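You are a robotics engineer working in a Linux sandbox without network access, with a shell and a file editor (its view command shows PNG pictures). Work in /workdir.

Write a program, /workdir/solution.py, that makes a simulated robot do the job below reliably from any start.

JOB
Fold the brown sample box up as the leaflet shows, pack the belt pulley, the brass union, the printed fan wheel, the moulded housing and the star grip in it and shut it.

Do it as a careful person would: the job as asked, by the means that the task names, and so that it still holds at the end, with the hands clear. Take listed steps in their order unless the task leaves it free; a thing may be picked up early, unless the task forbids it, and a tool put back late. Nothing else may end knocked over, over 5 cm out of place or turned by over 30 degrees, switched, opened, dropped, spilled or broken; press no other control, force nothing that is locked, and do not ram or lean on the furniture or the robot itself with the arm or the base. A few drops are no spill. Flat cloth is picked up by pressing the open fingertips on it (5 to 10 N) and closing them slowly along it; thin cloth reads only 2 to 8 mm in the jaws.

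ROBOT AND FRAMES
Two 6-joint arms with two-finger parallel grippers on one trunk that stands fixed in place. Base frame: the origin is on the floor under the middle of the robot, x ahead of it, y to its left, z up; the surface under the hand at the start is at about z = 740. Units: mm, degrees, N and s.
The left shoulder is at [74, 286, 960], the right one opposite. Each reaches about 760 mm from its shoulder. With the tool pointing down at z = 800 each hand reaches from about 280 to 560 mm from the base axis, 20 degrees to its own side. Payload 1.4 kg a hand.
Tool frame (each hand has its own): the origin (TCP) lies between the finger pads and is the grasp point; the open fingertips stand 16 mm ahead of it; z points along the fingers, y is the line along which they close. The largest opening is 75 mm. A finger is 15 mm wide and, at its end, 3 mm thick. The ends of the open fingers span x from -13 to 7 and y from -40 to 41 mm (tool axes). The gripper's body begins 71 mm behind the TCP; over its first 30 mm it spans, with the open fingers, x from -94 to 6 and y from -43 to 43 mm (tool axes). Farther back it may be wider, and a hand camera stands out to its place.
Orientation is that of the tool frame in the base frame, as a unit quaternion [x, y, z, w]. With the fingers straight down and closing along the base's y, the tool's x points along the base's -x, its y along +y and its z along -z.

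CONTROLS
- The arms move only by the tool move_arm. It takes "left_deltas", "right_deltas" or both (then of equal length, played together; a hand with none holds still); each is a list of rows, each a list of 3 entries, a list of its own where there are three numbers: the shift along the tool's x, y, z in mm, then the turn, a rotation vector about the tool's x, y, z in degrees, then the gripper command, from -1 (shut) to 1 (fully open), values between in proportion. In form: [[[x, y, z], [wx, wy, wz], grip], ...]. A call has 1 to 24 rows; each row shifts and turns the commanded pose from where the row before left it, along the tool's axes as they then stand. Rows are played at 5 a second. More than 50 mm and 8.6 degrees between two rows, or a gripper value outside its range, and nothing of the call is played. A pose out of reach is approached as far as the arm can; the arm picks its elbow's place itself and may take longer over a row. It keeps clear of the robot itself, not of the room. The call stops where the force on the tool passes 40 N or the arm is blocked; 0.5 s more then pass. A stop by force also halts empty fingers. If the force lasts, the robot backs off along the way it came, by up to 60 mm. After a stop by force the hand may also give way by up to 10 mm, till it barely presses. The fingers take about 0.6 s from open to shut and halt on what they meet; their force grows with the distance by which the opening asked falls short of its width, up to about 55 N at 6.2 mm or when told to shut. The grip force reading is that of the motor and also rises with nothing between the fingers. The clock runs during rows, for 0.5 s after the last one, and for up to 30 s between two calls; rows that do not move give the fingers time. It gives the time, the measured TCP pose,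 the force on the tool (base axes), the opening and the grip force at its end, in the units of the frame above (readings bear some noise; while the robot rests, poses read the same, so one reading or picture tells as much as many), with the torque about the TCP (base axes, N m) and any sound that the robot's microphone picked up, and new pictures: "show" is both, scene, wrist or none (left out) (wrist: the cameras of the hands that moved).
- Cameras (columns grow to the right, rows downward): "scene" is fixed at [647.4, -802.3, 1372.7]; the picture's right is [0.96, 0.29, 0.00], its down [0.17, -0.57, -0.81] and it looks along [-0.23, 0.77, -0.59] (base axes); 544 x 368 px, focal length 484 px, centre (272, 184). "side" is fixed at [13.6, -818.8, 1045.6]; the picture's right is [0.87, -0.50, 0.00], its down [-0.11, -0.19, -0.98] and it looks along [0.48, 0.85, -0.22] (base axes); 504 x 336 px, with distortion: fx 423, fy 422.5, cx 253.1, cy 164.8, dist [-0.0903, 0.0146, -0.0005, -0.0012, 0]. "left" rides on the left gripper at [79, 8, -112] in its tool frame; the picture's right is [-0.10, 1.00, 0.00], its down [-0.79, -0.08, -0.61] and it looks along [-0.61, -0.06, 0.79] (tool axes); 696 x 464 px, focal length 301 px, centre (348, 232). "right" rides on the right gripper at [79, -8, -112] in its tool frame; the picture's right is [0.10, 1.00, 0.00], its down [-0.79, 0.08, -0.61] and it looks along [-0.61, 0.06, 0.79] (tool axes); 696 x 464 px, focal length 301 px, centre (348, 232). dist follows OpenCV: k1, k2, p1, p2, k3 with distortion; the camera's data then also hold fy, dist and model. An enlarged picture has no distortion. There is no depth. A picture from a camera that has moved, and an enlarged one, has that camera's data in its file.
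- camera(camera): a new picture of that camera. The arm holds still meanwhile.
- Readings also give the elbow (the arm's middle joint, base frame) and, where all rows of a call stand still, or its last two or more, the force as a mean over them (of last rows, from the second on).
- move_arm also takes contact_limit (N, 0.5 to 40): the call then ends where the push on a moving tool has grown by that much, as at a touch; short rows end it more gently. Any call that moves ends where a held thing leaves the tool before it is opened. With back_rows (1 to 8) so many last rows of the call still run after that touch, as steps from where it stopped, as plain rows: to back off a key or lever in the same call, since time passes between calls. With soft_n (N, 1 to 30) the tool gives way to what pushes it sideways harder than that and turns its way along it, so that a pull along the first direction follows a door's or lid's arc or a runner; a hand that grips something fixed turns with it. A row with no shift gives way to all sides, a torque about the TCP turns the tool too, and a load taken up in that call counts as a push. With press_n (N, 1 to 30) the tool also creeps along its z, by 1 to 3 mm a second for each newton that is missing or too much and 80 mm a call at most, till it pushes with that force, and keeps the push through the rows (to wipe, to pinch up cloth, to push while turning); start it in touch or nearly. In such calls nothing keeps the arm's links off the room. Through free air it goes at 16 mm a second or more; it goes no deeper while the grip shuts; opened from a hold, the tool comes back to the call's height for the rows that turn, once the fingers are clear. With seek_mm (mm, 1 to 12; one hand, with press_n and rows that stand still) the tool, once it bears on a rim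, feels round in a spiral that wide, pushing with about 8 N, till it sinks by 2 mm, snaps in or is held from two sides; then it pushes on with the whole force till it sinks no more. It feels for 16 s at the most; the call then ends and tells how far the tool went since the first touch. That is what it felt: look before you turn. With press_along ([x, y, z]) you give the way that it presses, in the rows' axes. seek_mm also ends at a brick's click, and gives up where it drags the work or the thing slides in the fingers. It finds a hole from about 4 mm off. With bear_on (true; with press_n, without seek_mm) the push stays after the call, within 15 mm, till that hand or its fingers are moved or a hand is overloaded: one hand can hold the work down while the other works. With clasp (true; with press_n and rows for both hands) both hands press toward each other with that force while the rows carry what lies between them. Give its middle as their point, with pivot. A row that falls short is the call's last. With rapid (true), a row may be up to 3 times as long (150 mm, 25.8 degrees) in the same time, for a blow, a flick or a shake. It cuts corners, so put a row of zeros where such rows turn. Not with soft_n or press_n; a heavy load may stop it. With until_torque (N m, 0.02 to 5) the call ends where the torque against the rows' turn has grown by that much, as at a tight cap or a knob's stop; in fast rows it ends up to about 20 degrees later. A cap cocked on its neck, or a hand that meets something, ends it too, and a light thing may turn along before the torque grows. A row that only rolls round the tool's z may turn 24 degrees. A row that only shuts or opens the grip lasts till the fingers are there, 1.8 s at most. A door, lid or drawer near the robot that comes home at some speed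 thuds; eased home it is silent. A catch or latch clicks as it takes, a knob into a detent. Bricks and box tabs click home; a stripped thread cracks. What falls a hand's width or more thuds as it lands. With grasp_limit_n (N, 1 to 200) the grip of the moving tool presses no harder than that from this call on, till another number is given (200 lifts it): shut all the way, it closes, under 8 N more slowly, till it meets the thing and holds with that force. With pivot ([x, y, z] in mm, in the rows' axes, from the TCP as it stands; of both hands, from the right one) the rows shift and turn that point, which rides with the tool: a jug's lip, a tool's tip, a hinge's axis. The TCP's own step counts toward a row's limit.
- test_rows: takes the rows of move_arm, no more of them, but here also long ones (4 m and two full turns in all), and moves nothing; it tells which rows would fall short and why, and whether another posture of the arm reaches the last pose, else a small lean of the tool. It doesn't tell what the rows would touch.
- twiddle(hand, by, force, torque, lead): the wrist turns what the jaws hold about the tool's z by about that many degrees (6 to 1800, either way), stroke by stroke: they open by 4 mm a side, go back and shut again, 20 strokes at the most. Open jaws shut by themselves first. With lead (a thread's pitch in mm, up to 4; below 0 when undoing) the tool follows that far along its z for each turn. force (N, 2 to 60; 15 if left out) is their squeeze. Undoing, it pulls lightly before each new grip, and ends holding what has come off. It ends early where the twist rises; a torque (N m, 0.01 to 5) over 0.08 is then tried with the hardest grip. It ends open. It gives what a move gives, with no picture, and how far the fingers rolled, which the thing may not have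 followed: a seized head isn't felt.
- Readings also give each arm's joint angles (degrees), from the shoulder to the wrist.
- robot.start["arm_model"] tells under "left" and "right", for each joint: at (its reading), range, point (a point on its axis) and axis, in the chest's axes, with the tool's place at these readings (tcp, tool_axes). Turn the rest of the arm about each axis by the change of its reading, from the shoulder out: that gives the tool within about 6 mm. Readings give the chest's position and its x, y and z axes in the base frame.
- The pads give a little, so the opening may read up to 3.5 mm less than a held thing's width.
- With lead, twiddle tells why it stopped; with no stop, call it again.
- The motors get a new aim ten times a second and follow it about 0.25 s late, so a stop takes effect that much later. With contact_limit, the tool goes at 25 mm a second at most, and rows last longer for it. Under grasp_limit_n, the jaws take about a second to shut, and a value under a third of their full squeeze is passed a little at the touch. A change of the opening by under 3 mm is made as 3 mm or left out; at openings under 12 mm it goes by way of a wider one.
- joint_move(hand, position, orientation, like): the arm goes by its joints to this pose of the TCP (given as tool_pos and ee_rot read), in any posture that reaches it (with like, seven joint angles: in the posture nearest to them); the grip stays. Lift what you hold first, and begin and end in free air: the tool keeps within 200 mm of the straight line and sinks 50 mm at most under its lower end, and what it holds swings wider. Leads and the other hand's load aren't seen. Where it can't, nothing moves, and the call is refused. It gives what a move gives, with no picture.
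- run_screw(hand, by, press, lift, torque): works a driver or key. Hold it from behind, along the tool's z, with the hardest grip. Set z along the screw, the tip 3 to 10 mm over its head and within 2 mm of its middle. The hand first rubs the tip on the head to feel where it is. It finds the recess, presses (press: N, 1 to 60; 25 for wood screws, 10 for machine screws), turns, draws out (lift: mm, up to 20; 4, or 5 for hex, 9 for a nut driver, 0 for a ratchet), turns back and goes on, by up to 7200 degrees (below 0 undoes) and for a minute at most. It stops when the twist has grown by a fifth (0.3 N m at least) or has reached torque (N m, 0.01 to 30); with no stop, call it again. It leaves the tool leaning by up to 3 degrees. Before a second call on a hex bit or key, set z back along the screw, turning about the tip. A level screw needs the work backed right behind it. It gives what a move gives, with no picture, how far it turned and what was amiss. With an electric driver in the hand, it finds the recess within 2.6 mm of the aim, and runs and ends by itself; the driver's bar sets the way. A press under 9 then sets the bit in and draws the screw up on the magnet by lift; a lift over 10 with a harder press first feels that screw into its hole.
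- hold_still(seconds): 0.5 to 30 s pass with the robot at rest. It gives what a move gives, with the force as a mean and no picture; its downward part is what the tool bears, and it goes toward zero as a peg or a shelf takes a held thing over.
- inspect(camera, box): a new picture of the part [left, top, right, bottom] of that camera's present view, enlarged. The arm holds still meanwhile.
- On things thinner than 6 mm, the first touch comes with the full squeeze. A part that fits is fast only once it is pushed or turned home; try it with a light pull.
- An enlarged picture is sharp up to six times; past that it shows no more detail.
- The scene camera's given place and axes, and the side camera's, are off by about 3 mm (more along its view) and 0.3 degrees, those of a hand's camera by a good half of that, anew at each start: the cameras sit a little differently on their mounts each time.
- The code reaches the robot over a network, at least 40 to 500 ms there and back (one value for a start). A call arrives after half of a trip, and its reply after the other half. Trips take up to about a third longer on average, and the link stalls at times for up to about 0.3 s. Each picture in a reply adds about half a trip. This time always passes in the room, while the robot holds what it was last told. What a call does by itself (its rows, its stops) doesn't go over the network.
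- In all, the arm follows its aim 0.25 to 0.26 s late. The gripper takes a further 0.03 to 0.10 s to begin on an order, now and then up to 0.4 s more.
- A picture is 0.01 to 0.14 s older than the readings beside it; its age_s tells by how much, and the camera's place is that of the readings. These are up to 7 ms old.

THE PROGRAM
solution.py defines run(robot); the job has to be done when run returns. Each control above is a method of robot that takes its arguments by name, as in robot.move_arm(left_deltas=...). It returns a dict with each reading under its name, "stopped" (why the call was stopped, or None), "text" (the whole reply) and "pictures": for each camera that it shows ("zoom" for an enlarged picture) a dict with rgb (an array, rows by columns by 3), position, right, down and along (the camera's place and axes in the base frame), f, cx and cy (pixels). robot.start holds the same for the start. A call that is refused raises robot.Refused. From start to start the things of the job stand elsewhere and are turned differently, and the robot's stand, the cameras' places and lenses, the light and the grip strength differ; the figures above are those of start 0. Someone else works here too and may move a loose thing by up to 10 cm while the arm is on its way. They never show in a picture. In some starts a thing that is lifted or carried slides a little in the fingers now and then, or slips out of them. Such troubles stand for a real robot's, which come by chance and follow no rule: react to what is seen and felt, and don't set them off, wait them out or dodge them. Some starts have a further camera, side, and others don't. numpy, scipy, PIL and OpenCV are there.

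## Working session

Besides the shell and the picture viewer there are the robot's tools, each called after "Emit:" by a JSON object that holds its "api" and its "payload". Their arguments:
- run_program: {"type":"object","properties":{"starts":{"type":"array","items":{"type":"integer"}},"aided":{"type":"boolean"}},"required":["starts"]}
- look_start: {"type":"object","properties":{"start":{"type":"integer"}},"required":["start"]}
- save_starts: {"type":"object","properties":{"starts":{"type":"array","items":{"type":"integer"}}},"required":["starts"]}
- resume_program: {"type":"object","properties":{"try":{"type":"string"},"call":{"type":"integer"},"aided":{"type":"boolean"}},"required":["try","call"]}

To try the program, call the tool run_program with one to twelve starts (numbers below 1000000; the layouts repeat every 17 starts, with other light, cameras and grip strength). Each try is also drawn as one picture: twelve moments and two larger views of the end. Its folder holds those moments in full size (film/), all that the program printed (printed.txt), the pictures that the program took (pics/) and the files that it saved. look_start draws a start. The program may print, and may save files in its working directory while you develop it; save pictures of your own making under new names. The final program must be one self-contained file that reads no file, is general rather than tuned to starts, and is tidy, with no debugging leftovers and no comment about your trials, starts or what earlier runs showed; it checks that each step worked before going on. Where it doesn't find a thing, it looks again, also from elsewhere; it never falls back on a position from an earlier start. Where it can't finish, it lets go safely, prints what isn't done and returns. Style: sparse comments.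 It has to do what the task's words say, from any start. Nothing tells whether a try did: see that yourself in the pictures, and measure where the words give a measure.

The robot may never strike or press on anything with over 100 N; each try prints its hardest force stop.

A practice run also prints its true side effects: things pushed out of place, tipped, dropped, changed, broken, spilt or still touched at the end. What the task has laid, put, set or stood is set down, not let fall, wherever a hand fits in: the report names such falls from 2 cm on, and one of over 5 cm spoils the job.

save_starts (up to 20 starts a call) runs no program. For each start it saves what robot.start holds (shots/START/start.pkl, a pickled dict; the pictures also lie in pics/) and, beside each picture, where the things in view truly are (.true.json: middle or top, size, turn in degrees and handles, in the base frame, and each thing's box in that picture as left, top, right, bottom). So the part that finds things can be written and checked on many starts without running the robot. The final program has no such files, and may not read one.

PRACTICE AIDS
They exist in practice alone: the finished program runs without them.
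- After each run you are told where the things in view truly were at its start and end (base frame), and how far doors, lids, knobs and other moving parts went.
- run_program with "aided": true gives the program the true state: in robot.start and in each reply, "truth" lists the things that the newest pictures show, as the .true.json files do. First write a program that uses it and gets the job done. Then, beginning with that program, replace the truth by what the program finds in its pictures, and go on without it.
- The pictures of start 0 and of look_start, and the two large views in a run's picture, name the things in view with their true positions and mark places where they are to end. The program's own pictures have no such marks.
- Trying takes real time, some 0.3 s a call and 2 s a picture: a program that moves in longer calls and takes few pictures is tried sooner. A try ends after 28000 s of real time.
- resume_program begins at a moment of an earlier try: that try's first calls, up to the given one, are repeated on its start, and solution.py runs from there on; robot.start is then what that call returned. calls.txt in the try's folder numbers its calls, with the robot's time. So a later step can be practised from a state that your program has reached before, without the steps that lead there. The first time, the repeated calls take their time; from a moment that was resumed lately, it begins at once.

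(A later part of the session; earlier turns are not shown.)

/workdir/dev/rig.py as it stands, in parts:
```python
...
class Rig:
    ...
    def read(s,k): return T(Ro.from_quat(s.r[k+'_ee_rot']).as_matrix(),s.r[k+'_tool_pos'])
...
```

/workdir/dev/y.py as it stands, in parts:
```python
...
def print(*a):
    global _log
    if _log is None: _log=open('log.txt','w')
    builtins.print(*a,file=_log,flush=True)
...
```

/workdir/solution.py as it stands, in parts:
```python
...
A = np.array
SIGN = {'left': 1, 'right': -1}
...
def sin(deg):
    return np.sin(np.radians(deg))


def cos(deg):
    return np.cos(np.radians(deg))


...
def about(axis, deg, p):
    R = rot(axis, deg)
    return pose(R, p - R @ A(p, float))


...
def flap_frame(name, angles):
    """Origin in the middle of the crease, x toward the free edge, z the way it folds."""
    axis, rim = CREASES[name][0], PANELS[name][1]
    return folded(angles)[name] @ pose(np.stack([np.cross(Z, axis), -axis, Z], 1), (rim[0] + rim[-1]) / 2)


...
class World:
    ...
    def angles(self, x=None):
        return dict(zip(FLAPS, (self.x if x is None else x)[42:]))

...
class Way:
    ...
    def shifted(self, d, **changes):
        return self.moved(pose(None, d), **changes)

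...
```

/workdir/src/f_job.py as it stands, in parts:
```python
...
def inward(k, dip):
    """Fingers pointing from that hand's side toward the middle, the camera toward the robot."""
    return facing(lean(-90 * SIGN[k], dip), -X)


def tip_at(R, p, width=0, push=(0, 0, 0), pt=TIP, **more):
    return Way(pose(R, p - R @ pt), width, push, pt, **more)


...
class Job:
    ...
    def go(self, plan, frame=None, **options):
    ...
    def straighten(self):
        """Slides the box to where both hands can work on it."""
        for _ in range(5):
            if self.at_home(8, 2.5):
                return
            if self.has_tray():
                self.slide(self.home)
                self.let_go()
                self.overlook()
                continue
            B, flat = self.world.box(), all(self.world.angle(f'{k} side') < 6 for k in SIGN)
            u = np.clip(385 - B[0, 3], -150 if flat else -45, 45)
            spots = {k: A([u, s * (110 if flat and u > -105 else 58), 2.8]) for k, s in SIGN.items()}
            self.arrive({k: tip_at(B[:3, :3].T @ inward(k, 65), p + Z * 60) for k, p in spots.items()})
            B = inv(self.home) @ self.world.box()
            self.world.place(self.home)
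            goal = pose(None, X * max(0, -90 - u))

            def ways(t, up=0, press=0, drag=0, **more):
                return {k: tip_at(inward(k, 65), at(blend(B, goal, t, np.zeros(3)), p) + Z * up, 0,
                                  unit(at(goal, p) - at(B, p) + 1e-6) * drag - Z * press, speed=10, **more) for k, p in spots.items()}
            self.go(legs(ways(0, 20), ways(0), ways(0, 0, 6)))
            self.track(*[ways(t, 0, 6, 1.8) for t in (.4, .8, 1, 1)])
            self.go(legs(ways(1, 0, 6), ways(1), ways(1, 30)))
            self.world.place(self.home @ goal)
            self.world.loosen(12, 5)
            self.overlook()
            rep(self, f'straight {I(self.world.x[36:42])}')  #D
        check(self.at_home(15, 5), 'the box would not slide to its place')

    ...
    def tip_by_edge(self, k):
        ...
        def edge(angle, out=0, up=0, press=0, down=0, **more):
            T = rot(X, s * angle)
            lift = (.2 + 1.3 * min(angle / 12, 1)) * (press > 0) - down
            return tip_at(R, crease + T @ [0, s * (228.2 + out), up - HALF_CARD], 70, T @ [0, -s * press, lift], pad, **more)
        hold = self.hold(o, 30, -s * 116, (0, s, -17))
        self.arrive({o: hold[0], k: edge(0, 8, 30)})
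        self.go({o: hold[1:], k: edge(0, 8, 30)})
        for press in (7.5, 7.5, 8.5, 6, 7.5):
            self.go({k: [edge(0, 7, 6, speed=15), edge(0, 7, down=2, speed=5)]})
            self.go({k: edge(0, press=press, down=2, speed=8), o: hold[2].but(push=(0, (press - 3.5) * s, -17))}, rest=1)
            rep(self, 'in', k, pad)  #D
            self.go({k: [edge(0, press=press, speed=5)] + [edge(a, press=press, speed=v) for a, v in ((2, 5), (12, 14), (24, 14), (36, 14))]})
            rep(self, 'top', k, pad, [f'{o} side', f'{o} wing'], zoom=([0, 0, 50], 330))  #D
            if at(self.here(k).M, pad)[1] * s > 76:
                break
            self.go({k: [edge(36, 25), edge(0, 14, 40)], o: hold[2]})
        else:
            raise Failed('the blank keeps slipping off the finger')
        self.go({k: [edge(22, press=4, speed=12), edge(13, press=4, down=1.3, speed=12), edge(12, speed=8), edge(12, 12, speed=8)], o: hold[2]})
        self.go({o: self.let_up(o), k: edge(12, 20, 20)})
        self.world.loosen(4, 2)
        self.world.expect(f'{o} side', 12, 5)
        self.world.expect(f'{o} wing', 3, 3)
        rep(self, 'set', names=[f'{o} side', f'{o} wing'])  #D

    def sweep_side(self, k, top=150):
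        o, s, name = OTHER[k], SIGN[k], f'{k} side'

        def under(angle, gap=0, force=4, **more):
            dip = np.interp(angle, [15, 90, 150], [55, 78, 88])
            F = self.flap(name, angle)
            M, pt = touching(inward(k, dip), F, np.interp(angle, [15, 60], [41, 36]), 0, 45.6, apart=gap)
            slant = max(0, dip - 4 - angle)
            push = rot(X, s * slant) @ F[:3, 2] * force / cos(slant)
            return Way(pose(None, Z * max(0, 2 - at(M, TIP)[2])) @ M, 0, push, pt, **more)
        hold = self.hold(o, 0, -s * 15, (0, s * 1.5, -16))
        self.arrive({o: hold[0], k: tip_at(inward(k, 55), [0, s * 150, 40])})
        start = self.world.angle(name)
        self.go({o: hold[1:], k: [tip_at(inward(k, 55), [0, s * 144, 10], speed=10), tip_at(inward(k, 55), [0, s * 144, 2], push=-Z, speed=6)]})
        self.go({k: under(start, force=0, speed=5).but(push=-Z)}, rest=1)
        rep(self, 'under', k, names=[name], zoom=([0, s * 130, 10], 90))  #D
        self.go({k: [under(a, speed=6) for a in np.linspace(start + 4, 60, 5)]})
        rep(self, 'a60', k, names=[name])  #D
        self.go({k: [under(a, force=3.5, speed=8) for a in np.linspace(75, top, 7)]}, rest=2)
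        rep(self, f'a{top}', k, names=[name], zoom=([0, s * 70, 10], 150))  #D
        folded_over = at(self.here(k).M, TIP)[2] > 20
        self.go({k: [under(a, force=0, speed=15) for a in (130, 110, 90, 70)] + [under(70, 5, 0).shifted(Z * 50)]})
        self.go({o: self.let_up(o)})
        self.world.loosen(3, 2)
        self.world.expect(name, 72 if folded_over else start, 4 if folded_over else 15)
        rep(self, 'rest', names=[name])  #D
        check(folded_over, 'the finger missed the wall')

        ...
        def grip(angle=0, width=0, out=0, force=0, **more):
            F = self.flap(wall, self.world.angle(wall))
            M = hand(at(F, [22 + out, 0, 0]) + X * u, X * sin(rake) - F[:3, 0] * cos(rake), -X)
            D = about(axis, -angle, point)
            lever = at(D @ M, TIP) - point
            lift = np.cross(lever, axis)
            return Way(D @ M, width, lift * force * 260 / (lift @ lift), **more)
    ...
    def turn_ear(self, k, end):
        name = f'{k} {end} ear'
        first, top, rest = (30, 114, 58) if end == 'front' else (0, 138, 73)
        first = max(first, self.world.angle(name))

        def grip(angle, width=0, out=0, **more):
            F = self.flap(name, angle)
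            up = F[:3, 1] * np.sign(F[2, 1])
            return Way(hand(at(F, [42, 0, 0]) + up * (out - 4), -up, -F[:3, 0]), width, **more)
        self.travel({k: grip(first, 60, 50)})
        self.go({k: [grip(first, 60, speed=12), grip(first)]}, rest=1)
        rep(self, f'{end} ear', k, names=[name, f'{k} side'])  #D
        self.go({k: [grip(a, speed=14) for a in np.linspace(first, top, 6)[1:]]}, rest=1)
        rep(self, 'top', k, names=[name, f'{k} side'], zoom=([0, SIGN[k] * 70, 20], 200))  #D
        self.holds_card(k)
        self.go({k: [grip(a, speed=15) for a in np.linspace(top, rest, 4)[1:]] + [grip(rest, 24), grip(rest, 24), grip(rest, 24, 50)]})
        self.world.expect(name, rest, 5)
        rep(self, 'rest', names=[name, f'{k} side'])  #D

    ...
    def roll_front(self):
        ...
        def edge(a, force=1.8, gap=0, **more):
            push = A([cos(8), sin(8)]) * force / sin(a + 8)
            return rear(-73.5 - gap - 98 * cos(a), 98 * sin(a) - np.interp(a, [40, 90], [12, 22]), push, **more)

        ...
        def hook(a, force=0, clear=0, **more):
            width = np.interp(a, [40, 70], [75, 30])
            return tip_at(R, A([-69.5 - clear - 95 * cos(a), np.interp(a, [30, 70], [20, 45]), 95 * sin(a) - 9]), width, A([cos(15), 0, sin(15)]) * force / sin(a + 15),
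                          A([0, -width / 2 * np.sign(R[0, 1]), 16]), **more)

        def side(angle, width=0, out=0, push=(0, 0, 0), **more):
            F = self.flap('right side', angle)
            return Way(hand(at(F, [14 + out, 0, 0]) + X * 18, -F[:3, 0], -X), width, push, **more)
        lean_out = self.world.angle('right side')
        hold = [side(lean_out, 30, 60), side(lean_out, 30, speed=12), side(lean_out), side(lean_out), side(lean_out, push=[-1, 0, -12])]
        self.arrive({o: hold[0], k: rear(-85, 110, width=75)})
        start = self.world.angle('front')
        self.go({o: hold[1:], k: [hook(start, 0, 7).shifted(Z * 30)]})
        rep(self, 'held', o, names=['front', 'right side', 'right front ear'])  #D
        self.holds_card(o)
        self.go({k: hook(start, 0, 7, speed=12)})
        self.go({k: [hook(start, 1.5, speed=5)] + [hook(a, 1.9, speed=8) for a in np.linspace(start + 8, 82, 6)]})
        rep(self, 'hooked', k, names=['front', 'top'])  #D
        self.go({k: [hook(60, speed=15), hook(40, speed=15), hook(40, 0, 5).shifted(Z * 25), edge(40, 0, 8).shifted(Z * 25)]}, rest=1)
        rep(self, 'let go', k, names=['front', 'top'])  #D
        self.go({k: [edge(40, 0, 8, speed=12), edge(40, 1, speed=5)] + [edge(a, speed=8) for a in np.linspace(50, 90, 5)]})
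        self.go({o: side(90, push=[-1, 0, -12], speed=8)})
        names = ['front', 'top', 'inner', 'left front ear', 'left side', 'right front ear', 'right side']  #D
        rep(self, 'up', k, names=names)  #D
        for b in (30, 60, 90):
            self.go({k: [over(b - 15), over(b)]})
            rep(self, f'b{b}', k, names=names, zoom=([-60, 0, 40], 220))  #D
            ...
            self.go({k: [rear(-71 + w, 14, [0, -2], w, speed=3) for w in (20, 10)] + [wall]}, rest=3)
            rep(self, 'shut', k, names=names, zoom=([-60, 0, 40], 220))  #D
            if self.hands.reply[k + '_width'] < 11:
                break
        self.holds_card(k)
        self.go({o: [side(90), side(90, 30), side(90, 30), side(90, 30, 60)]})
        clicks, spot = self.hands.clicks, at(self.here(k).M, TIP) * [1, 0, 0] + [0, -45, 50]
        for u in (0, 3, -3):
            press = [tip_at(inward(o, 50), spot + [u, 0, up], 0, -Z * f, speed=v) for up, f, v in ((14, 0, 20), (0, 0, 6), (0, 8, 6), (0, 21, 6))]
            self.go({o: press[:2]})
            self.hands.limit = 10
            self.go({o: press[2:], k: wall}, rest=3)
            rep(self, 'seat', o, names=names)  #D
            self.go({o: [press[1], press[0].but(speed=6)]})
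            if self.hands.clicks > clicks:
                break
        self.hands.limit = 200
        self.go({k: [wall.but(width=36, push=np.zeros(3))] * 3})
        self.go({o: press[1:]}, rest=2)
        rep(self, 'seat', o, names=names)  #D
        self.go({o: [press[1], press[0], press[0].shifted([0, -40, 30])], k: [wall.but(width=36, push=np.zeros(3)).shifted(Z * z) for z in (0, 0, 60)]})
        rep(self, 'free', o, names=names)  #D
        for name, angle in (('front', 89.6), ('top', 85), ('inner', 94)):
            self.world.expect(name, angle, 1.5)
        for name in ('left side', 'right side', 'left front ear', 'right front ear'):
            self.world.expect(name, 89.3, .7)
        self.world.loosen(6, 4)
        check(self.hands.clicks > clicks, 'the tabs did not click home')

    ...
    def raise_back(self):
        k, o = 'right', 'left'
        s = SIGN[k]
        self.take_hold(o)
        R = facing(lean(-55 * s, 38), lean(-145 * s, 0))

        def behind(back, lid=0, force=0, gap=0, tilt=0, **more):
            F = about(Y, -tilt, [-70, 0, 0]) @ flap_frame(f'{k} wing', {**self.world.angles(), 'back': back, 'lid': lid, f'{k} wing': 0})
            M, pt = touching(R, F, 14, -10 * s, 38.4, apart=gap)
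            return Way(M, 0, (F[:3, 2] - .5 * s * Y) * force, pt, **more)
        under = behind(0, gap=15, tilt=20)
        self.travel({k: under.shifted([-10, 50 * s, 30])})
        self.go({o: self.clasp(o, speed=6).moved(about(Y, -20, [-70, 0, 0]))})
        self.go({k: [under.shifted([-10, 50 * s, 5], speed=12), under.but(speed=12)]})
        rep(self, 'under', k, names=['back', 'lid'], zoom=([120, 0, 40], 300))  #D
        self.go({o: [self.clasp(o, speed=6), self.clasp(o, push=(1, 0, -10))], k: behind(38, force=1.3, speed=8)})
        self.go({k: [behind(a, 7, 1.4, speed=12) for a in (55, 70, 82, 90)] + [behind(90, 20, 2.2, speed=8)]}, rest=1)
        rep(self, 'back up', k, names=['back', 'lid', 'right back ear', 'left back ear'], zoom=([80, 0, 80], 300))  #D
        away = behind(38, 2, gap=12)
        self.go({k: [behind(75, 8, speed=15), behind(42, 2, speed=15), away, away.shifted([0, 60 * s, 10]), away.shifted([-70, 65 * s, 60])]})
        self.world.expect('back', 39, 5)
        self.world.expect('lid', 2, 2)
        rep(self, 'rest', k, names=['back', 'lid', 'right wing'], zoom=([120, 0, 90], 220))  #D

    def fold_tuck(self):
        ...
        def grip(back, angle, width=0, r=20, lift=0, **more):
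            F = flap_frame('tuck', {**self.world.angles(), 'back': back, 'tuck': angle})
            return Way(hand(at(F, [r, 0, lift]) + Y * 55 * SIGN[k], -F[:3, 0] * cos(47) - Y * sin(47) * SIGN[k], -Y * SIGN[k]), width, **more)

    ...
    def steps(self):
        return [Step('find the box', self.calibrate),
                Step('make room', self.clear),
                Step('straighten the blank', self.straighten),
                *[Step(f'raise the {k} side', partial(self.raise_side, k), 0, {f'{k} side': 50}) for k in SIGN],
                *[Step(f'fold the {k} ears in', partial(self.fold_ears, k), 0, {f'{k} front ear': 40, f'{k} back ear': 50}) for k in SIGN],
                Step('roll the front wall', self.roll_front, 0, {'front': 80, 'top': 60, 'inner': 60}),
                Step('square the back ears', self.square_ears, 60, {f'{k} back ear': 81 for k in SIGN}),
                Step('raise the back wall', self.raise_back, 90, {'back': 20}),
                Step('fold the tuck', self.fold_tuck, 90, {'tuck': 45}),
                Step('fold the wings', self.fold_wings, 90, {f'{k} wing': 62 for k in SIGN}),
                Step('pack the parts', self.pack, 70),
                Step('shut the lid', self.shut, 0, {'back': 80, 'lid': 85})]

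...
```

```bash
cd /workdir && cp solution.py tmp/before.py && python3 - <<'EOF'
J='src/f_job.py'
s=open(J).read()
def wrap(a,b,indent):
    global s
    assert s.count(a+' '+b)==1,(a,b,s.count(a+' '+b))
    s=s.replace(a+' '+b,a+'\n'+' '*indent+b)
wrap("drag - Z * press, speed=10, **more)","for k, p in spots.items()}",24)
wrap("self.go({k: [edge(0, press=press, speed=5)]","+ [edge(a, press=press, speed=v)",21)
wrap("edge(13, press=4, down=1.3, speed=12),","edge(12, speed=8)",21)
wrap("[0, s * 144, 10], speed=10),","tip_at(inward(k, 55), [0, s * 144, 2]",34)
wrap("np.linspace(top, rest, 4)[1:]]","+ [grip(rest, 24)",17)
wrap("95 * sin(a) - 9]), width,","A([cos(15), 0, sin(15)])",26)
wrap("side(lean_out), side(lean_out),","side(lean_out, push=[-1, 0, -12])]",16)
wrap("hook(40, 0, 5).shifted(Z * 25),","edge(40, 0, 8).shifted(Z * 25)]}, rest=1)",21)
wrap("0, -Z * f, speed=v)","for up, f, v in ((14, 0, 20)",21)
wrap("press[0].shifted([0, -40, 30])],","k: [wall.but",17)
wrap("behind(42, 2, speed=15),","away, away.shifted([0, 60 * s, 10])",21)
wrap("Y * 55 * SIGN[k],","-F[:3, 0] * cos(47)",28)
wrap("{f'{k} front ear': 40, f'{k} back ear': 50})","for k in SIGN],",18)
a="""            F = about(Y, -tilt, [-70, 0, 0]) @ flap_frame(f'{k} wing', {**self.world.angles(), 'back': back, 'lid': lid, f'{k} wing': 0})
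"""
assert a in s
s=s.replace(a,"""            F = about(Y, -tilt, [-70, 0, 0]) @ flap_frame(
                f'{k} wing', {**self.world.angles(), 'back': back, 'lid': lid, f'{k} wing': 0})
""")
open(J,'w').write(s)
EOF
dev/final; python3 -c "
import ast
print(ast.dump(ast.parse(open('solution.py').read()))==ast.dump(ast.parse(open('tmp/before.py').read())))"; awk 'length>132 {print NR": "$0}' solution.py; sed -n 1440,1600p solution.py
```

```text
1669 lines
True
        B = self.world.box()
        u, v, _ = at(inv(B), [*middle(part), TABLE])
        if self.has_tray() and abs(v) < 140 and (u > 70 or u < -80 and B[0, 3] < 385):
            self.slide(B @ pose(None, -Y * np.sign(v) * (160 - abs(v)) if u > 0 else X * (400 - B[0, 3])))
            self.let_go()
            self.scan(*SIGN)
        way, others = self.pick(k, part, parts, on_card)
        if way is None:
            self.missed.append(part)
            return True
        try:
            deliver(k, way, others)
            return True
        except Slipped:
            self.slips += 1
            check(self.slips < 12, 'the parts keep slipping out of the fingers')
            way = Way(self.hands.where(k))
            self.go({k: [way, way.shifted(Z * (TABLE + 90 - way.M[2, 3]))]}, np.eye(4))
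            return False
        finally:
            self.hands.limit = 200

    def set_down(self, k, way, frame=None):
        self.go({k: [way.shifted(Z * 12, speed=12), way.but(speed=5, push=-2 * Z)]}, frame, rest=2, carrying=True)
        if self.hands.reply[k + '_width'] < 10:
            raise Slipped('the hand is empty')
        check(at(self.here(k).M, TIP)[2] < 22, 'the part cannot be set down')
        way = way.but(width=self.hands.reply[k + '_width'] + 9)
        self.go({k: [way.but(push=-2 * Z)] * 3 + [way, way.shifted(Z * 20, speed=10), way.shifted(Z * 62)]}, frame)

    def put(self, k, way, others):
        s, R = SIGN[k], way.M[:3, :3]
        if R[2, 0] > .1:  # leaning back, the hand would not fit into the tray
            return self.set_aside(k, way, others)
        u, v = max(self.spots, key=lambda spot: spot[1] * s)
        goal = tip_at(rot(Z, 90 * s - np.degrees(np.arctan2(R[1, 0], R[0, 0]))) @ R, A([u, v, at(way.M, TIP)[2] - TABLE + 2.8]), 0)
        if not self.in_tray(way.M[:2, 3]):
            self.travel({k: goal.shifted([0, 160 * s - v, 22])}, 28, carrying=True, look=True)
            hits, misses = self.votes[k].sum(1)
            check(misses < 15 + hits / 2, 'the box has moved')
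        self.travel({k: goal.shifted(Z * 22)}, 28, carrying=True)
        self.set_down(k, goal)
        self.spots.remove((u, v))

    def in_tray(self, p):
        return (abs(at(inv(self.world.box()), [*p, TABLE])[:2]) < [80, 91]).all()

    def tidy_tray(self):
        """Picks up what has fallen into the tray and sets it down in a free place."""
        for k, s in [*SIGN.items()] * 2:
            self.travel({k: tip_at(facing(-Z, Y * s), A([0, 10 * s, 105]), 75)}, look=True)
            seen = self.parts_seen(k, True)
            packed = at(self.world.box(), [(*spot, 0) for spot in SPOTS if spot not in self.spots] + [(0, 999, 0)])[:, :2]
            strays = [p for p in seen if self.in_tray(middle(p)) and cdist([middle(p)], packed).min() > 22]
            mine = [p for p in strays if self.can_take(k, p)]
            if mine and self.spots:
                self.fetch(k, mine[0], seen, self.put, True)
            self.scan(k)
            if k == 'right' and not strays:
                break

    def pack(self):
        self.scan(*SIGN)
        for x, y in ((290, 290), (400, 260), (270, 330), (300, 400), (420, 420), (470, 250)):
            for k in SIGN:
                while self.spots:
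                    self.scan(k, x=x, y=y)
                    seen = self.parts_seen(k)
                    mine = [p for p in seen if self.can_take(k, p) and not self.in_tray(middle(p))]
                    if not mine:
                        break
                    if not self.fetch(k, mine[0], seen, self.put):
                        self.scan(*SIGN)
                        self.tidy_tray()
        check(not self.spots, 'not all parts were found')

    def brace(self, k, push=(0, 0, 0), up=0):
        """A fingertip on top of the side wall, which keeps the tray from sliding."""
        return tip_at(facing(lean(-100 * SIGN[k], 28), -X), A([-30, SIGN[k] * self.ledge, 47 + up]), 0, push, speed=8)

    def take_brace(self, k):
        for self.ledge in (86.5, 82.5, 78.5):
            self.go({k: [self.brace(k, up=14), self.brace(k), self.brace(k, (1.5, -.7 * SIGN[k], -14))]})
            if at(self.here(k).M, TIP)[2] > 41:
                return
            self.go({k: self.let_up(k, 70 - at(self.here(k).M, TIP)[2])})
        raise Failed('the finger slips off the side wall')

    def drop_brace(self, k):
        way = self.brace(k)
        self.go({k: [way, way.shifted([0, 16 * SIGN[k], 8]), way.shifted([0, 35 * SIGN[k], 70], speed=30)]})

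    def swing_lid(self, k):
        """Astride the lid, the hand swings it over till the tuck hangs above the front wall."""
        o, s = OTHER[k], SIGN[k]

        def astride(back, lid, force=0, gap=0, **more):
            azimuth, dip, roll, r, v = (np.interp(back + lid, [40, 100, 112, 150], values) for values in (
                [68, 90, 90, 90], [28, 52, 52, 52], [40, 0, 0, -12], [100, 94, 94, 97], [58, 58, 58, -52]))
            z = lean(-s * azimuth, dip)
            R = facing(z, s * np.cross(lean(0, roll), z))
            F = flap_frame('lid', {**self.world.angles(), 'back': back, 'lid': lid})
            M, pt = touching(R, F, r, v * np.sign(F[1, 1]) * s, 127.5, 87.5, gap, 37.5 * np.sign(R[0, 1]))
            return Way(M, 75, F[:3, 2] * force, pt, **more)
        back, lid = self.world.angle('back'), self.world.angle('lid')
        start = astride(back, lid, gap=10)
        self.travel({k: start.shifted([-15, 45 * s, 15]), o: self.brace(o, up=20)}, ceiling=130)
        self.look(o)
        self.take_brace(o)
        self.go({k: start.but(speed=12)})
        self.go({k: [astride(a, max(lid, 5), 1.3, speed=12) for a in (50, 65, 80, 90) if a > back]
                 + [astride(90, max(lid, 22), 2.2, speed=10)]})
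        self.go({k: [astride(90, max(lid, a), 1.7, speed=10) for a in (35, 48, 60, 64)], o: self.brace(o, (.5, .7 * s, -14))})
        check(apart(self.here(k).M, astride(90, 64).M) < 24, 'the lid does not come down')

    def guide_tuck(self, k):
        """The front finger bends the tuck in over the front wall while the rear one brings the lid down. True if it went in."""
        o, s = OTHER[k], SIGN[k]
        corner = A([4, -37.5 * s, 15])

        def shoehorn(u, z, roll, back, down):
            R = facing(-Y * s * cos(52) - rot(Y, -roll) @ Z * sin(52), Y * s)
            return tip_at(R, A([u, -52 * s, z]), 75, (back, 0, -down), corner, torque=Y * .075 * down, speed=4)

        def pad():
            return at(self.here(k).M, corner)
        u, z = -49, 60
        for _ in range(4):
            self.go({k: shoehorn(-84, z + 15, 12, 0, 2), o: self.brace(o, (0, 0, -16))}, rest=1)
            lead = z + 14 - pad()[2]
            for force in (.4, 1.3, 2.2, 3.1):
                self.go({k: shoehorn(u, z + 2 + np.clip(lead, -6, 6), 12, force, 2.5)}, rest=1)
                lead += .7 * (z - pad()[2])
                if pad()[0] > u - 3:
                    break
            if pad()[0] < u - 12:  # the tuck has run against the front wall
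                z += 4
            else:
                self.go({k: [shoehorn(u - 1, z - 5, 13, min(force - 2, -1), 3.5), shoehorn(-53, 44, 13, -1.8, 5)]}, rest=1)
                if pad()[2] < 50:
                    break
                u, z = u + (4 if pad()[0] < -49 else -4), z - 2
            self.go({k: [shoehorn(-60, 66, 12, -1, 2), shoehorn(-84, 77, 12, -1, 2)]})
        else:
            return False
        self.go({k: shoehorn(-65, 46, 10, -3.5, 3.5)}, rest=1)
        self.go({k: [shoehorn(-68, 57, 0, -3, 3.5), shoehorn(-85, 60, -2, -2, 2.5), shoehorn(-85, 63, -2, -1, 1.5)]}, rest=1)
        self.drop_brace(o)
        self.go({k: shoehorn(-85, 51, -2, -1, 7)}, rest=1)
        self.go({k: [shoehorn(-85, 55, -2, 0, 1), shoehorn(-85, 80, -2, 0, 0)]})
        return True

    def leave_lid(self, k):
        """Draws the hand up beyond the reach of a lid that may spring open, then to its side."""
        way = self.here(k)
        self.go({k: [way.shifted(Z * 12, speed=5), way.shifted(Z * (210 - way.M[2, 3]), speed=15)]})
        self.go({k: self.station(k, 340, 230)}, np.eye(4))

    def shut(self):
        k, o = 'right', 'left'
        if not self.at_home(20, 7):
```

```bash
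cd /workdir && cp -r src tmp/src_bak8 && cp solution.py tmp/final_091.py
```

```text
(no output)
```

Emit:
{"api": "run_program", "payload": {"starts": [3412,3413,3414,3415,3416,3417,3418,3419,3420,3421,3422,3423]}}

```text
start 3412: the program ran to its end; ended at 931 s after 301 calls; force stops 0; side effects: none; picture: runs/091_start3412/film.png
truly, at the start (base frame, mm): brown sample box middle [384.0, 44.0, 741.0], turned -88.0 degrees; belt pulley middle [307.0, 280.0, 748.0], turned -70.0 degrees; brown sample box inside top [385.0, 45.0, 743.0], turned -88.0 degrees; brass union middle [472.0, 298.0, 749.0], turned -17.0 degrees; printed fan wheel middle [322.0, -202.0, 749.0], turned -103.0 degrees; moulded housing middle [427.0, -160.0, 748.0], turned 89.0 degrees; star grip middle [350.0, -282.0, 749.0], turned -93.0 degrees; brown sample box right front ear middle [293.0, -73.0, 741.0], turned to -0.0 degrees (shut 90.0, open 0.0); brown sample box right side middle [387.0, -70.0, 741.0], turned to 0.0 degrees (shut 90.0, open 0.0); brown sample box left front ear middle [286.0, 155.0, 741.0], turned to -0.0 degrees (shut 90.0, open 0.0); brown sample box left side middle [380.0, 159.0, 741.0], turned to 0.0 degrees (shut 90.0, open 0.0); brown sample box front wall middle [292.0, 41.0, 741.0], turned to -0.0 degrees (shut 90.0, open 0.0); brown sample box wall top middle [266.0, 41.0, 741.0], turned to -0.0 degrees (shut 90.0, open 0.0); brown sample box inner wall middle [241.0, 40.0, 741.0], turned to 0.0 degrees (shut 90.0, open 0.0); brown sample box right back ear middle [479.0, -66.0, 741.0], turned to 0.0 degrees (shut 90.0, open 0.0); brown sample box left back ear middle [471.0, 161.0, 741.0], turned to 0.0 degrees (shut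 90.0, open 0.0)
truly, at the end (base frame, mm): brown sample box middle [349.0, -13.0, 741.0], turned -91.0 degrees; belt pulley middle [325.0, 29.0, 751.0], turned 158.0 degrees; brown sample box inside top [351.0, -13.0, 743.0], turned -91.0 degrees; brass union middle [381.0, 13.0, 752.0], turned 148.0 degrees; printed fan wheel middle [322.0, -62.0, 752.0], turned 9.0 degrees; moulded housing middle [336.0, -20.0, 751.0], turned -91.0 degrees; star grip middle [379.0, -43.0, 752.0], turned 70.0 degrees; brown sample box right side middle [348.0, -104.0, 764.0], turned to 90.3 degrees (shut 90.0, open 0.0); brown sample box right lid wing middle [353.0, -97.0, 766.0], turned to 98.8 degrees (shut 90.0, open 0.0); brown sample box right front ear middle [283.0, -75.0, 764.0], turned to 89.6 degrees (shut 90.0, open 0.0); brown sample box left side middle [351.0, 78.0, 764.0], turned to 90.5 degrees (shut 90.0, open 0.0); brown sample box left lid wing middle [356.0, 70.0, 767.0], turned to 103.2 degrees (shut 90.0, open 0.0); brown sample box left front ear middle [285.0, 51.0, 764.0], turned to 89.6 degrees (shut 90.0, open 0.0); brown sample box right back ear middle [414.0, -80.0, 764.0], turned to 89.4 degrees (shut 90.0, open 0.0); brown sample box left back ear middle [417.0, 52.0, 764.0], turned to 89.4 degrees (shut 90.0, open 0.0); brown sample box wall top middle [283.0, -12.0, 787.0], turned to 85.5 degrees (shut 90.0, open 0.0)
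truly, parts that move: brown sample box right front ear turns from 90 (shut) to 0 (open) degrees: -0 at the start, -2.6 to 113.2 on the way, 89.6 at the end; brown sample box right side turns from 90 (shut) to 0 (open) degrees: 0 at the start, -0.1 to 135.7 on the way, 90.3 at the end; brown sample box left front ear turns from 90 (shut) to 0 (open) degrees: -0 at the start, -4 to 114.8 on the way, 89.6 at the end; brown sample box left side turns from 90 (shut) to 0 (open) degrees: 0 at the start, 0 to 136.5 on the way, 90.5 at the end; brown sample box front wall turns from 90 (shut) to 0 (open) degrees: -0 at the start, -0.1 to 90.7 on the way, 89.4 at the end; brown sample box wall top turns from 90 (shut) to 0 (open) degrees: -0 at the start, -0 to 97.2 on the way, 85.5 at the end; brown sample box inner wall turns from 90 (shut) to 0 (open) degrees: 0 at the start, 0 to 109.8 on the way, 93.6 at the end; brown sample box right back ear turns from 90 (shut) to 0 (open) degrees: 0 at the start, -2.6 to 172 on the way, 89.4 at the end
The box is folded, packed and shut.

start 3413: the program ran to its end; ended at 846 s after 282 calls; force stops 0; side effects: none; picture: runs/091_start3413/film.png
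truly, at the start (base frame, mm): brown sample box middle [404.0, -59.0, 741.0], turned -89.0 degrees; belt pulley middle [320.0, 217.0, 748.0], turned -58.0 degrees; brown sample box inside top [406.0, -59.0, 743.0], turned -89.0 degrees; brass union middle [452.0, 261.0, 749.0], turned -21.0 degrees; printed fan wheel middle [285.0, -249.0, 749.0], turned -98.0 degrees; moulded housing middle [430.0, -262.0, 748.0], turned 105.0 degrees; star grip middle [356.0, -331.0, 749.0], turned -88.0 degrees; brown sample box right front ear middle [313.0, -175.0, 741.0], turned to -0.0 degrees (shut 90.0, open 0.0); brown sample box right side middle [407.0, -173.0, 741.0], turned to 0.0 degrees (shut 90.0, open 0.0); brown sample box left front ear middle [307.0, 53.0, 741.0], turned to -0.0 degrees (shut 90.0, open 0.0); brown sample box front wall middle [312.0, -61.0, 741.0], turned to -0.0 degrees (shut 90.0, open 0.0); brown sample box wall top middle [286.0, -62.0, 741.0], turned to -0.0 degrees (shut 90.0, open 0.0); brown sample box inner wall middle [261.0, -62.0, 741.0], turned to 0.0 degrees (shut 90.0, open 0.0); brown sample box right back ear middle [498.0, -170.0, 741.0], turned to 0.0 degrees (shut 90.0, open 0.0); brown sample box left side middle [401.0, 55.0, 741.0], turned to 0.0 degrees (shut 90.0, open 0.0); brown sample box back wall middle [496.0, -56.0, 741.0], turned to -0.0 degrees (shut 90.0, open 0.0)
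truly, at the end (base frame, mm): brown sample box middle [336.0, -15.0, 741.0], turned -90.0 degrees; belt pulley middle [310.0, 27.0, 751.0], turned -177.0 degrees; brown sample box inside top [337.0, -15.0, 743.0], turned -90.0 degrees; brass union middle [366.0, 11.0, 752.0], turned 149.0 degrees; printed fan wheel middle [309.0, -62.0, 752.0], turned 14.0 degrees; moulded housing middle [321.0, -18.0, 751.0], turned -90.0 degrees; star grip middle [367.0, -42.0, 752.0], turned 107.0 degrees; brown sample box right side middle [335.0, -107.0, 764.0], turned to 89.9 degrees (shut 90.0, open 0.0); brown sample box right lid wing middle [340.0, -100.0, 766.0], turned to 98.6 degrees (shut 90.0, open 0.0); brown sample box right front ear middle [270.0, -78.0, 764.0], turned to 89.6 degrees (shut 90.0, open 0.0); brown sample box left side middle [336.0, 76.0, 764.0], turned to 90.9 degrees (shut 90.0, open 0.0); brown sample box left lid wing middle [341.0, 68.0, 767.0], turned to 103.2 degrees (shut 90.0, open 0.0); brown sample box right back ear middle [401.0, -81.0, 764.0], turned to 89.4 degrees (shut 90.0, open 0.0); brown sample box left front ear middle [270.0, 48.0, 764.0], turned to 89.6 degrees (shut 90.0, open 0.0); brown sample box left back ear middle [402.0, 50.0, 763.0], turned to 89.4 degrees (shut 90.0, open 0.0); brown sample box wall top middle [270.0, -15.0, 787.0], turned to 85.3 degrees (shut 90.0, open 0.0)
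truly, parts that move: brown sample box right front ear turns from 90 (shut) to 0 (open) degrees: -0 at the start, -2.1 to 113.3 on the way, 89.6 at the end; brown sample box right side turns from 90 (shut) to 0 (open) degrees: 0 at the start, -0.1 to 135.5 on the way, 89.9 at the end; brown sample box left front ear turns from 90 (shut) to 0 (open) degrees: -0 at the start, -1.9 to 119.3 on the way, 89.6 at the end; brown sample box front wall turns from 90 (shut) to 0 (open) degrees: -0 at the start, -0.1 to 90.7 on the way, 89.4 at the end; brown sample box wall top turns from 90 (shut) to 0 (open) degrees: -0 at the start, -0 to 96.2 on the way, 85.3 at the end; brown sample box inner wall turns from 90 (shut) to 0 (open) degrees: 0 at the start, 0 to 106.5 on the way, 93.7 at the end; brown sample box right back ear turns from 90 (shut) to 0 (open) degrees: 0 at the start, -2.1 to 172 on the way, 89.4 at the end; brown sample box left side turns from 90 (shut) to 0 (open) degrees: 0 at the start, -0.1 to 135.3 on the way, 90.9 at the end
The box is folded, packed and shut.

start 3414: the program ran to its end; ended at 873 s after 268 calls; force stops 0; side effects: none; picture: runs/091_start3414/film.png
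truly, at the start (base frame, mm): brown sample box middle [506.0, -98.0, 741.0], turned -122.0 degrees; belt pulley middle [379.0, 165.0, 748.0], turned -119.0 degrees; brown sample box inside top [507.0, -99.0, 743.0], turned -122.0 degrees; brass union middle [477.0, 191.0, 749.0], turned 0.0 degrees; printed fan wheel middle [402.0, -300.0, 749.0], turned -63.0 degrees; moulded housing middle [479.0, -280.0, 748.0], turned 83.0 degrees; star grip middle [463.0, -336.0, 749.0], turned -94.0 degrees; brown sample box inner wall middle [385.0, -22.0, 741.0], turned to 0.0 degrees (shut 90.0, open 0.0); brown sample box wall top middle [406.0, -35.0, 741.0], turned to -0.0 degrees (shut 90.0, open 0.0); brown sample box front wall middle [428.0, -49.0, 741.0], turned to -0.0 degrees (shut 90.0, open 0.0); brown sample box right front ear middle [365.0, -144.0, 741.0], turned to -0.0 degrees (shut 90.0, open 0.0); brown sample box left front ear middle [487.0, 48.0, 741.0], turned to -0.0 degrees (shut 90.0, open 0.0); brown sample box right side middle [445.0, -195.0, 741.0], turned to 0.0 degrees (shut 90.0, open 0.0); brown sample box left side middle [567.0, -2.0, 741.0], turned to 0.0 degrees (shut 90.0, open 0.0); brown sample box back wall middle [583.0, -147.0, 741.0], turned to -0.0 degrees (shut 90.0, open 0.0); brown sample box right back ear middle [522.0, -243.0, 741.0], turned to 0.0 degrees (shut 90.0, open 0.0)
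truly, at the end (base frame, mm): brown sample box middle [346.0, 1.0, 741.0], turned -89.0 degrees; belt pulley middle [321.0, 48.0, 751.0], turned 124.0 degrees; brown sample box inside top [347.0, 1.0, 743.0], turned -89.0 degrees; brass union middle [376.0, 31.0, 752.0], turned -149.0 degrees; printed fan wheel middle [378.0, -29.0, 752.0], turned 75.0 degrees; star grip middle [335.0, -8.0, 752.0], turned 114.0 degrees; brown sample box left side middle [345.0, 93.0, 764.0], turned to 89.5 degrees (shut 90.0, open 0.0); brown sample box left lid wing middle [349.0, 84.0, 769.0], turned to 103.2 degrees (shut 90.0, open 0.0); brown sample box right side middle [346.0, -90.0, 764.0], turned to 90.0 degrees (shut 90.0, open 0.0); brown sample box right lid wing middle [351.0, -83.0, 768.0], turned to 98.4 degrees (shut 90.0, open 0.0); brown sample box left front ear middle [279.0, 64.0, 764.0], turned to 89.6 degrees (shut 90.0, open 0.0); brown sample box right front ear middle [280.0, -62.0, 764.0], turned to 89.6 degrees (shut 90.0, open 0.0); brown sample box left back ear middle [411.0, 68.0, 764.0], turned to 89.4 degrees (shut 90.0, open 0.0); brown sample box right back ear middle [412.0, -64.0, 764.0], turned to 89.4 degrees (shut 90.0, open 0.0); brown sample box wall top middle [279.0, 1.0, 787.0], turned to 85.2 degrees (shut 90.0, open 0.0); brown sample box lid middle [353.0, 1.0, 785.0], turned to 93.8 degrees (shut 90.0, open 0.0)
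truly, parts that move: brown sample box inner wall turns from 90 (shut) to 0 (open) degrees: 0 at the start, 0 to 108 on the way, 93.8 at the end; brown sample box wall top turns from 90 (shut) to 0 (open) degrees: -0 at the start, -0.2 to 96.2 on the way, 85.2 at the end; brown sample box front wall turns from 90 (shut) to 0 (open) degrees: -0 at the start, -0.1 to 90.7 on the way, 89.4 at the end; brown sample box right front ear turns from 90 (shut) to 0 (open) degrees: -0 at the start, -2.8 to 113.4 on the way, 89.6 at the end; brown sample box left front ear turns from 90 (shut) to 0 (open) degrees: -0 at the start, -1.9 to 115.4 on the way, 89.6 at the end; brown sample box right side turns from 90 (shut) to 0 (open) degrees: 0 at the start, -0.1 to 135.9 on the way, 90 at the end; brown sample box left side turns from 90 (shut) to 0 (open) degrees: 0 at the start, -0.1 to 135.3 on the way, 89.5 at the end; brown sample box back wall turns from 90 (shut) to 0 (open) degrees: -0 at the start, -0.7 to 39.3 on the way, 31.8 at the end
The box is folded, packed and shut.

start 3415: the program ran to its end; ended at 572 s after 206 calls; force stops 0; side effects: none; picture: runs/091_start3415/film.png
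truly, at the start (base frame, mm): brown sample box middle [355.0, -99.0, 741.0], turned -64.0 degrees; belt pulley middle [289.0, 200.0, 748.0], turned -103.0 degrees; brown sample box inside top [356.0, -99.0, 743.0], turned -64.0 degrees; brass union middle [389.0, 201.0, 749.0], turned -5.0 degrees; printed fan wheel middle [292.0, -302.0, 749.0], turned -95.0 degrees; moulded housing middle [401.0, -298.0, 748.0], turned 101.0 degrees; star grip middle [327.0, -382.0, 749.0], turned -96.0 degrees; brown sample box left side middle [305.0, 3.0, 741.0], turned to 0.0 degrees (shut 90.0, open 0.0); brown sample box left front ear middle [220.0, -38.0, 741.0], turned to -0.0 degrees (shut 90.0, open 0.0); brown sample box left back ear middle [387.0, 43.0, 741.0], turned to 0.0 degrees (shut 90.0, open 0.0); brown sample box right front ear middle [320.0, -243.0, 741.0], turned to -0.0 degrees (shut 90.0, open 0.0); brown sample box front wall middle [272.0, -139.0, 741.0], turned to -0.0 degrees (shut 90.0, open 0.0); brown sample box back wall middle [437.0, -59.0, 741.0], turned to -0.0 degrees (shut 90.0, open 0.0); brown sample box wall top middle [249.0, -151.0, 741.0], turned to -0.0 degrees (shut 90.0, open 0.0); brown sample box inner wall middle [226.0, -162.0, 741.0], turned to 0.0 degrees (shut 90.0, open 0.0); brown sample box right side middle [405.0, -202.0, 741.0], turned to 0.0 degrees (shut 90.0, open 0.0)
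truly, at the end (base frame, mm): brown sample box middle [332.0, -12.0, 741.0], turned -90.0 degrees; belt pulley middle [289.0, 200.0, 748.0], turned -103.0 degrees; brown sample box inside top [334.0, -12.0, 743.0], turned -90.0 degrees; brass union middle [389.0, 201.0, 749.0], turned -5.0 degrees; printed fan wheel middle [292.0, -302.0, 749.0], turned -95.0 degrees; moulded housing middle [401.0, -298.0, 748.0], turned 101.0 degrees; star grip middle [327.0, -382.0, 749.0], turned -96.0 degrees; brown sample box left side middle [332.0, 79.0, 764.0], turned to 90.8 degrees (shut 90.0, open 0.0); brown sample box right side middle [333.0, -103.0, 764.0], turned to 90.7 degrees (shut 90.0, open 0.0); brown sample box right front ear middle [267.0, -75.0, 764.0], turned to 89.6 degrees (shut 90.0, open 0.0); brown sample box left front ear middle [266.0, 50.0, 764.0], turned to 89.6 degrees (shut 90.0, open 0.0); brown sample box left back ear middle [398.0, 54.0, 764.0], turned to 89.8 degrees (shut 90.0, open 0.0); brown sample box left lid wing middle [488.0, 93.0, 812.0], turned to 1.0 degrees (shut 90.0, open 0.0); brown sample box right back ear middle [398.0, -77.0, 764.0], turned to 90.0 degrees (shut 90.0, open 0.0); brown sample box right lid wing middle [489.0, -115.0, 812.0], turned to 1.0 degrees (shut 90.0, open 0.0); brown sample box wall top middle [266.0, -12.0, 787.0], turned to 84.4 degrees (shut 90.0, open 0.0)
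truly, parts that move: brown sample box left side turns from 90 (shut) to 0 (open) degrees: 0 at the start, -0.1 to 135.6 on the way, 90.8 at the end; brown sample box left front ear turns from 90 (shut) to 0 (open) degrees: -0 at the start, -2.4 to 116.9 on the way, 89.6 at the end; brown sample box left back ear turns from 90 (shut) to 0 (open) degrees: 0 at the start, -2.4 to 171.7 on the way, 89.8 at the end; brown sample box right front ear turns from 90 (shut) to 0 (open) degrees: -0 at the start, -3.1 to 112.9 on the way, 89.6 at the end; brown sample box front wall turns from 90 (shut) to 0 (open) degrees: -0 at the start, -0.1 to 90.7 on the way, 89.4 at the end; brown sample box back wall turns from 90 (shut) to 0 (open) degrees: -0 at the start, -1.8 to 38.7 on the way, 38.7 at the end; brown sample box wall top turns from 90 (shut) to 0 (open) degrees: -0 at the start, -0 to 97.1 on the way, 84.4 at the end; brown sample box inner wall turns from 90 (shut) to 0 (open) degrees: 0 at the start, 0 to 107.2 on the way, 94.7 at the end
Gave up: the card is not between the fingers. Not done: fold the tuck, fold the wings, pack the parts, shut the lid.

start 3416: the program ran to its end; ended at 787 s after 255 calls; force stops 0; side effects: none; picture: runs/091_start3416/film.png
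truly, at the start (base frame, mm): brown sample box middle [388.0, -45.0, 741.0], turned -73.0 degrees; belt pulley middle [374.0, 206.0, 748.0], turned -89.0 degrees; brown sample box inside top [389.0, -45.0, 743.0], turned -73.0 degrees; brass union middle [501.0, 222.0, 749.0], turned 7.0 degrees; printed fan wheel middle [400.0, -249.0, 749.0], turned -54.0 degrees; moulded housing middle [460.0, -258.0, 748.0], turned 77.0 degrees; star grip middle [440.0, -394.0, 749.0], turned -116.0 degrees; brown sample box left front ear middle [265.0, 37.0, 741.0], turned to -0.0 degrees (shut 90.0, open 0.0); brown sample box left side middle [355.0, 64.0, 741.0], turned to 0.0 degrees (shut 90.0, open 0.0); brown sample box front wall middle [300.0, -72.0, 741.0], turned to -0.0 degrees (shut 90.0, open 0.0); brown sample box wall top middle [275.0, -79.0, 741.0], turned to -0.0 degrees (shut 90.0, open 0.0); brown sample box inner wall middle [251.0, -86.0, 741.0], turned to -0.0 degrees (shut 90.0, open 0.0); brown sample box left back ear middle [442.0, 90.0, 741.0], turned to 0.0 degrees (shut 90.0, open 0.0); brown sample box back wall middle [476.0, -19.0, 741.0], turned to -0.0 degrees (shut 90.0, open 0.0); brown sample box right front ear middle [330.0, -182.0, 741.0], turned to -0.0 degrees (shut 90.0, open 0.0); brown sample box right side middle [420.0, -155.0, 741.0], turned to 0.0 degrees (shut 90.0, open 0.0)
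truly, at the end (base frame, mm): brown sample box middle [349.0, -8.0, 741.0], turned -91.0 degrees; belt pulley middle [325.0, 41.0, 751.0], turned 157.0 degrees; brown sample box inside top [351.0, -8.0, 743.0], turned -91.0 degrees; brass union middle [379.0, 23.0, 752.0], turned -152.0 degrees; printed fan wheel middle [377.0, -35.0, 752.0], turned 74.0 degrees; moulded housing middle [333.0, -12.0, 751.0], turned -91.0 degrees; star grip middle [320.0, -57.0, 752.0], turned 72.0 degrees; brown sample box right side middle [347.0, -99.0, 764.0], turned to 90.3 degrees (shut 90.0, open 0.0); brown sample box left side middle [351.0, 84.0, 764.0], turned to 90.2 degrees (shut 90.0, open 0.0); brown sample box right lid wing middle [353.0, -92.0, 766.0], turned to 98.6 degrees (shut 90.0, open 0.0); brown sample box left lid wing middle [356.0, 75.0, 767.0], turned to 103.2 degrees (shut 90.0, open 0.0); brown sample box right front ear middle [282.0, -69.0, 764.0], turned to 89.6 degrees (shut 90.0, open 0.0); brown sample box left front ear middle [284.0, 56.0, 764.0], turned to 89.6 degrees (shut 90.0, open 0.0); brown sample box right back ear middle [414.0, -75.0, 764.0], turned to 89.4 degrees (shut 90.0, open 0.0); brown sample box left back ear middle [416.0, 57.0, 764.0], turned to 89.4 degrees (shut 90.0, open 0.0); brown sample box wall top middle [283.0, -7.0, 787.0], turned to 84.6 degrees (shut 90.0, open 0.0)
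truly, parts that move: brown sample box left front ear turns from 90 (shut) to 0 (open) degrees: -0 at the start, -2.3 to 116.5 on the way, 89.6 at the end; brown sample box left side turns from 90 (shut) to 0 (open) degrees: 0 at the start, -0.1 to 135.6 on the way, 90.2 at the end; brown sample box front wall turns from 90 (shut) to 0 (open) degrees: -0 at the start, -0.1 to 90.7 on the way, 89.4 at the end; brown sample box wall top turns from 90 (shut) to 0 (open) degrees: -0 at the start, -0 to 96.7 on the way, 84.6 at the end; brown sample box inner wall turns from 90 (shut) to 0 (open) degrees: -0 at the start, -0 to 109.1 on the way, 94.5 at the end; brown sample box left back ear turns from 90 (shut) to 0 (open) degrees: 0 at the start, -2.3 to 172 on the way, 89.4 at the end; brown sample box back wall turns from 90 (shut) to 0 (open) degrees: -0 at the start, -0.7 to 39.3 on the way, 28.7 at the end; brown sample box right front ear turns from 90 (shut) to 0 (open) degrees: -0 at the start, -4.5 to 112.6 on the way, 89.6 at the end
The box is folded, packed and shut.

start 3417: the program ran to its end; ended at 983 s after 356 calls; force stops 0; side effects: return box on the floor; sample fan on the floor; picture: runs/091_start3417/film.png
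truly, at the start (base frame, mm): brown sample box middle [437.0, -69.0, 741.0], turned -60.0 degrees; belt pulley middle [407.0, 176.0, 748.0], turned -90.0 degrees; brown sample box inside top [439.0, -69.0, 743.0], turned -60.0 degrees; brass union middle [494.0, 211.0, 749.0], turned 12.0 degrees; printed fan wheel middle [370.0, -285.0, 749.0], turned -102.0 degrees; moulded housing middle [478.0, -262.0, 748.0], turned 70.0 degrees; star grip middle [419.0, -346.0, 749.0], turned -110.0 degrees; brown sample box left side middle [380.0, 30.0, 741.0], turned to 0.0 degrees (shut 90.0, open 0.0); brown sample box left front ear middle [299.0, -17.0, 741.0], turned to -0.0 degrees (shut 90.0, open 0.0); brown sample box left back ear middle [460.0, 75.0, 741.0], turned to 0.0 degrees (shut 90.0, open 0.0); brown sample box inner wall middle [313.0, -140.0, 741.0], turned to 0.0 degrees (shut 90.0, open 0.0); brown sample box right front ear middle [412.0, -215.0, 741.0], turned to -0.0 degrees (shut 90.0, open 0.0); brown sample box wall top middle [335.0, -128.0, 741.0], turned to -0.0 degrees (shut 90.0, open 0.0); brown sample box front wall middle [357.0, -115.0, 741.0], turned to -0.0 degrees (shut 90.0, open 0.0); brown sample box left lid wing middle [543.0, 111.0, 741.0], turned to 0.0 degrees (shut 90.0, open 0.0); brown sample box back wall middle [517.0, -24.0, 741.0], turned to -0.0 degrees (shut 90.0, open 0.0)
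truly, at the end (base frame, mm): 
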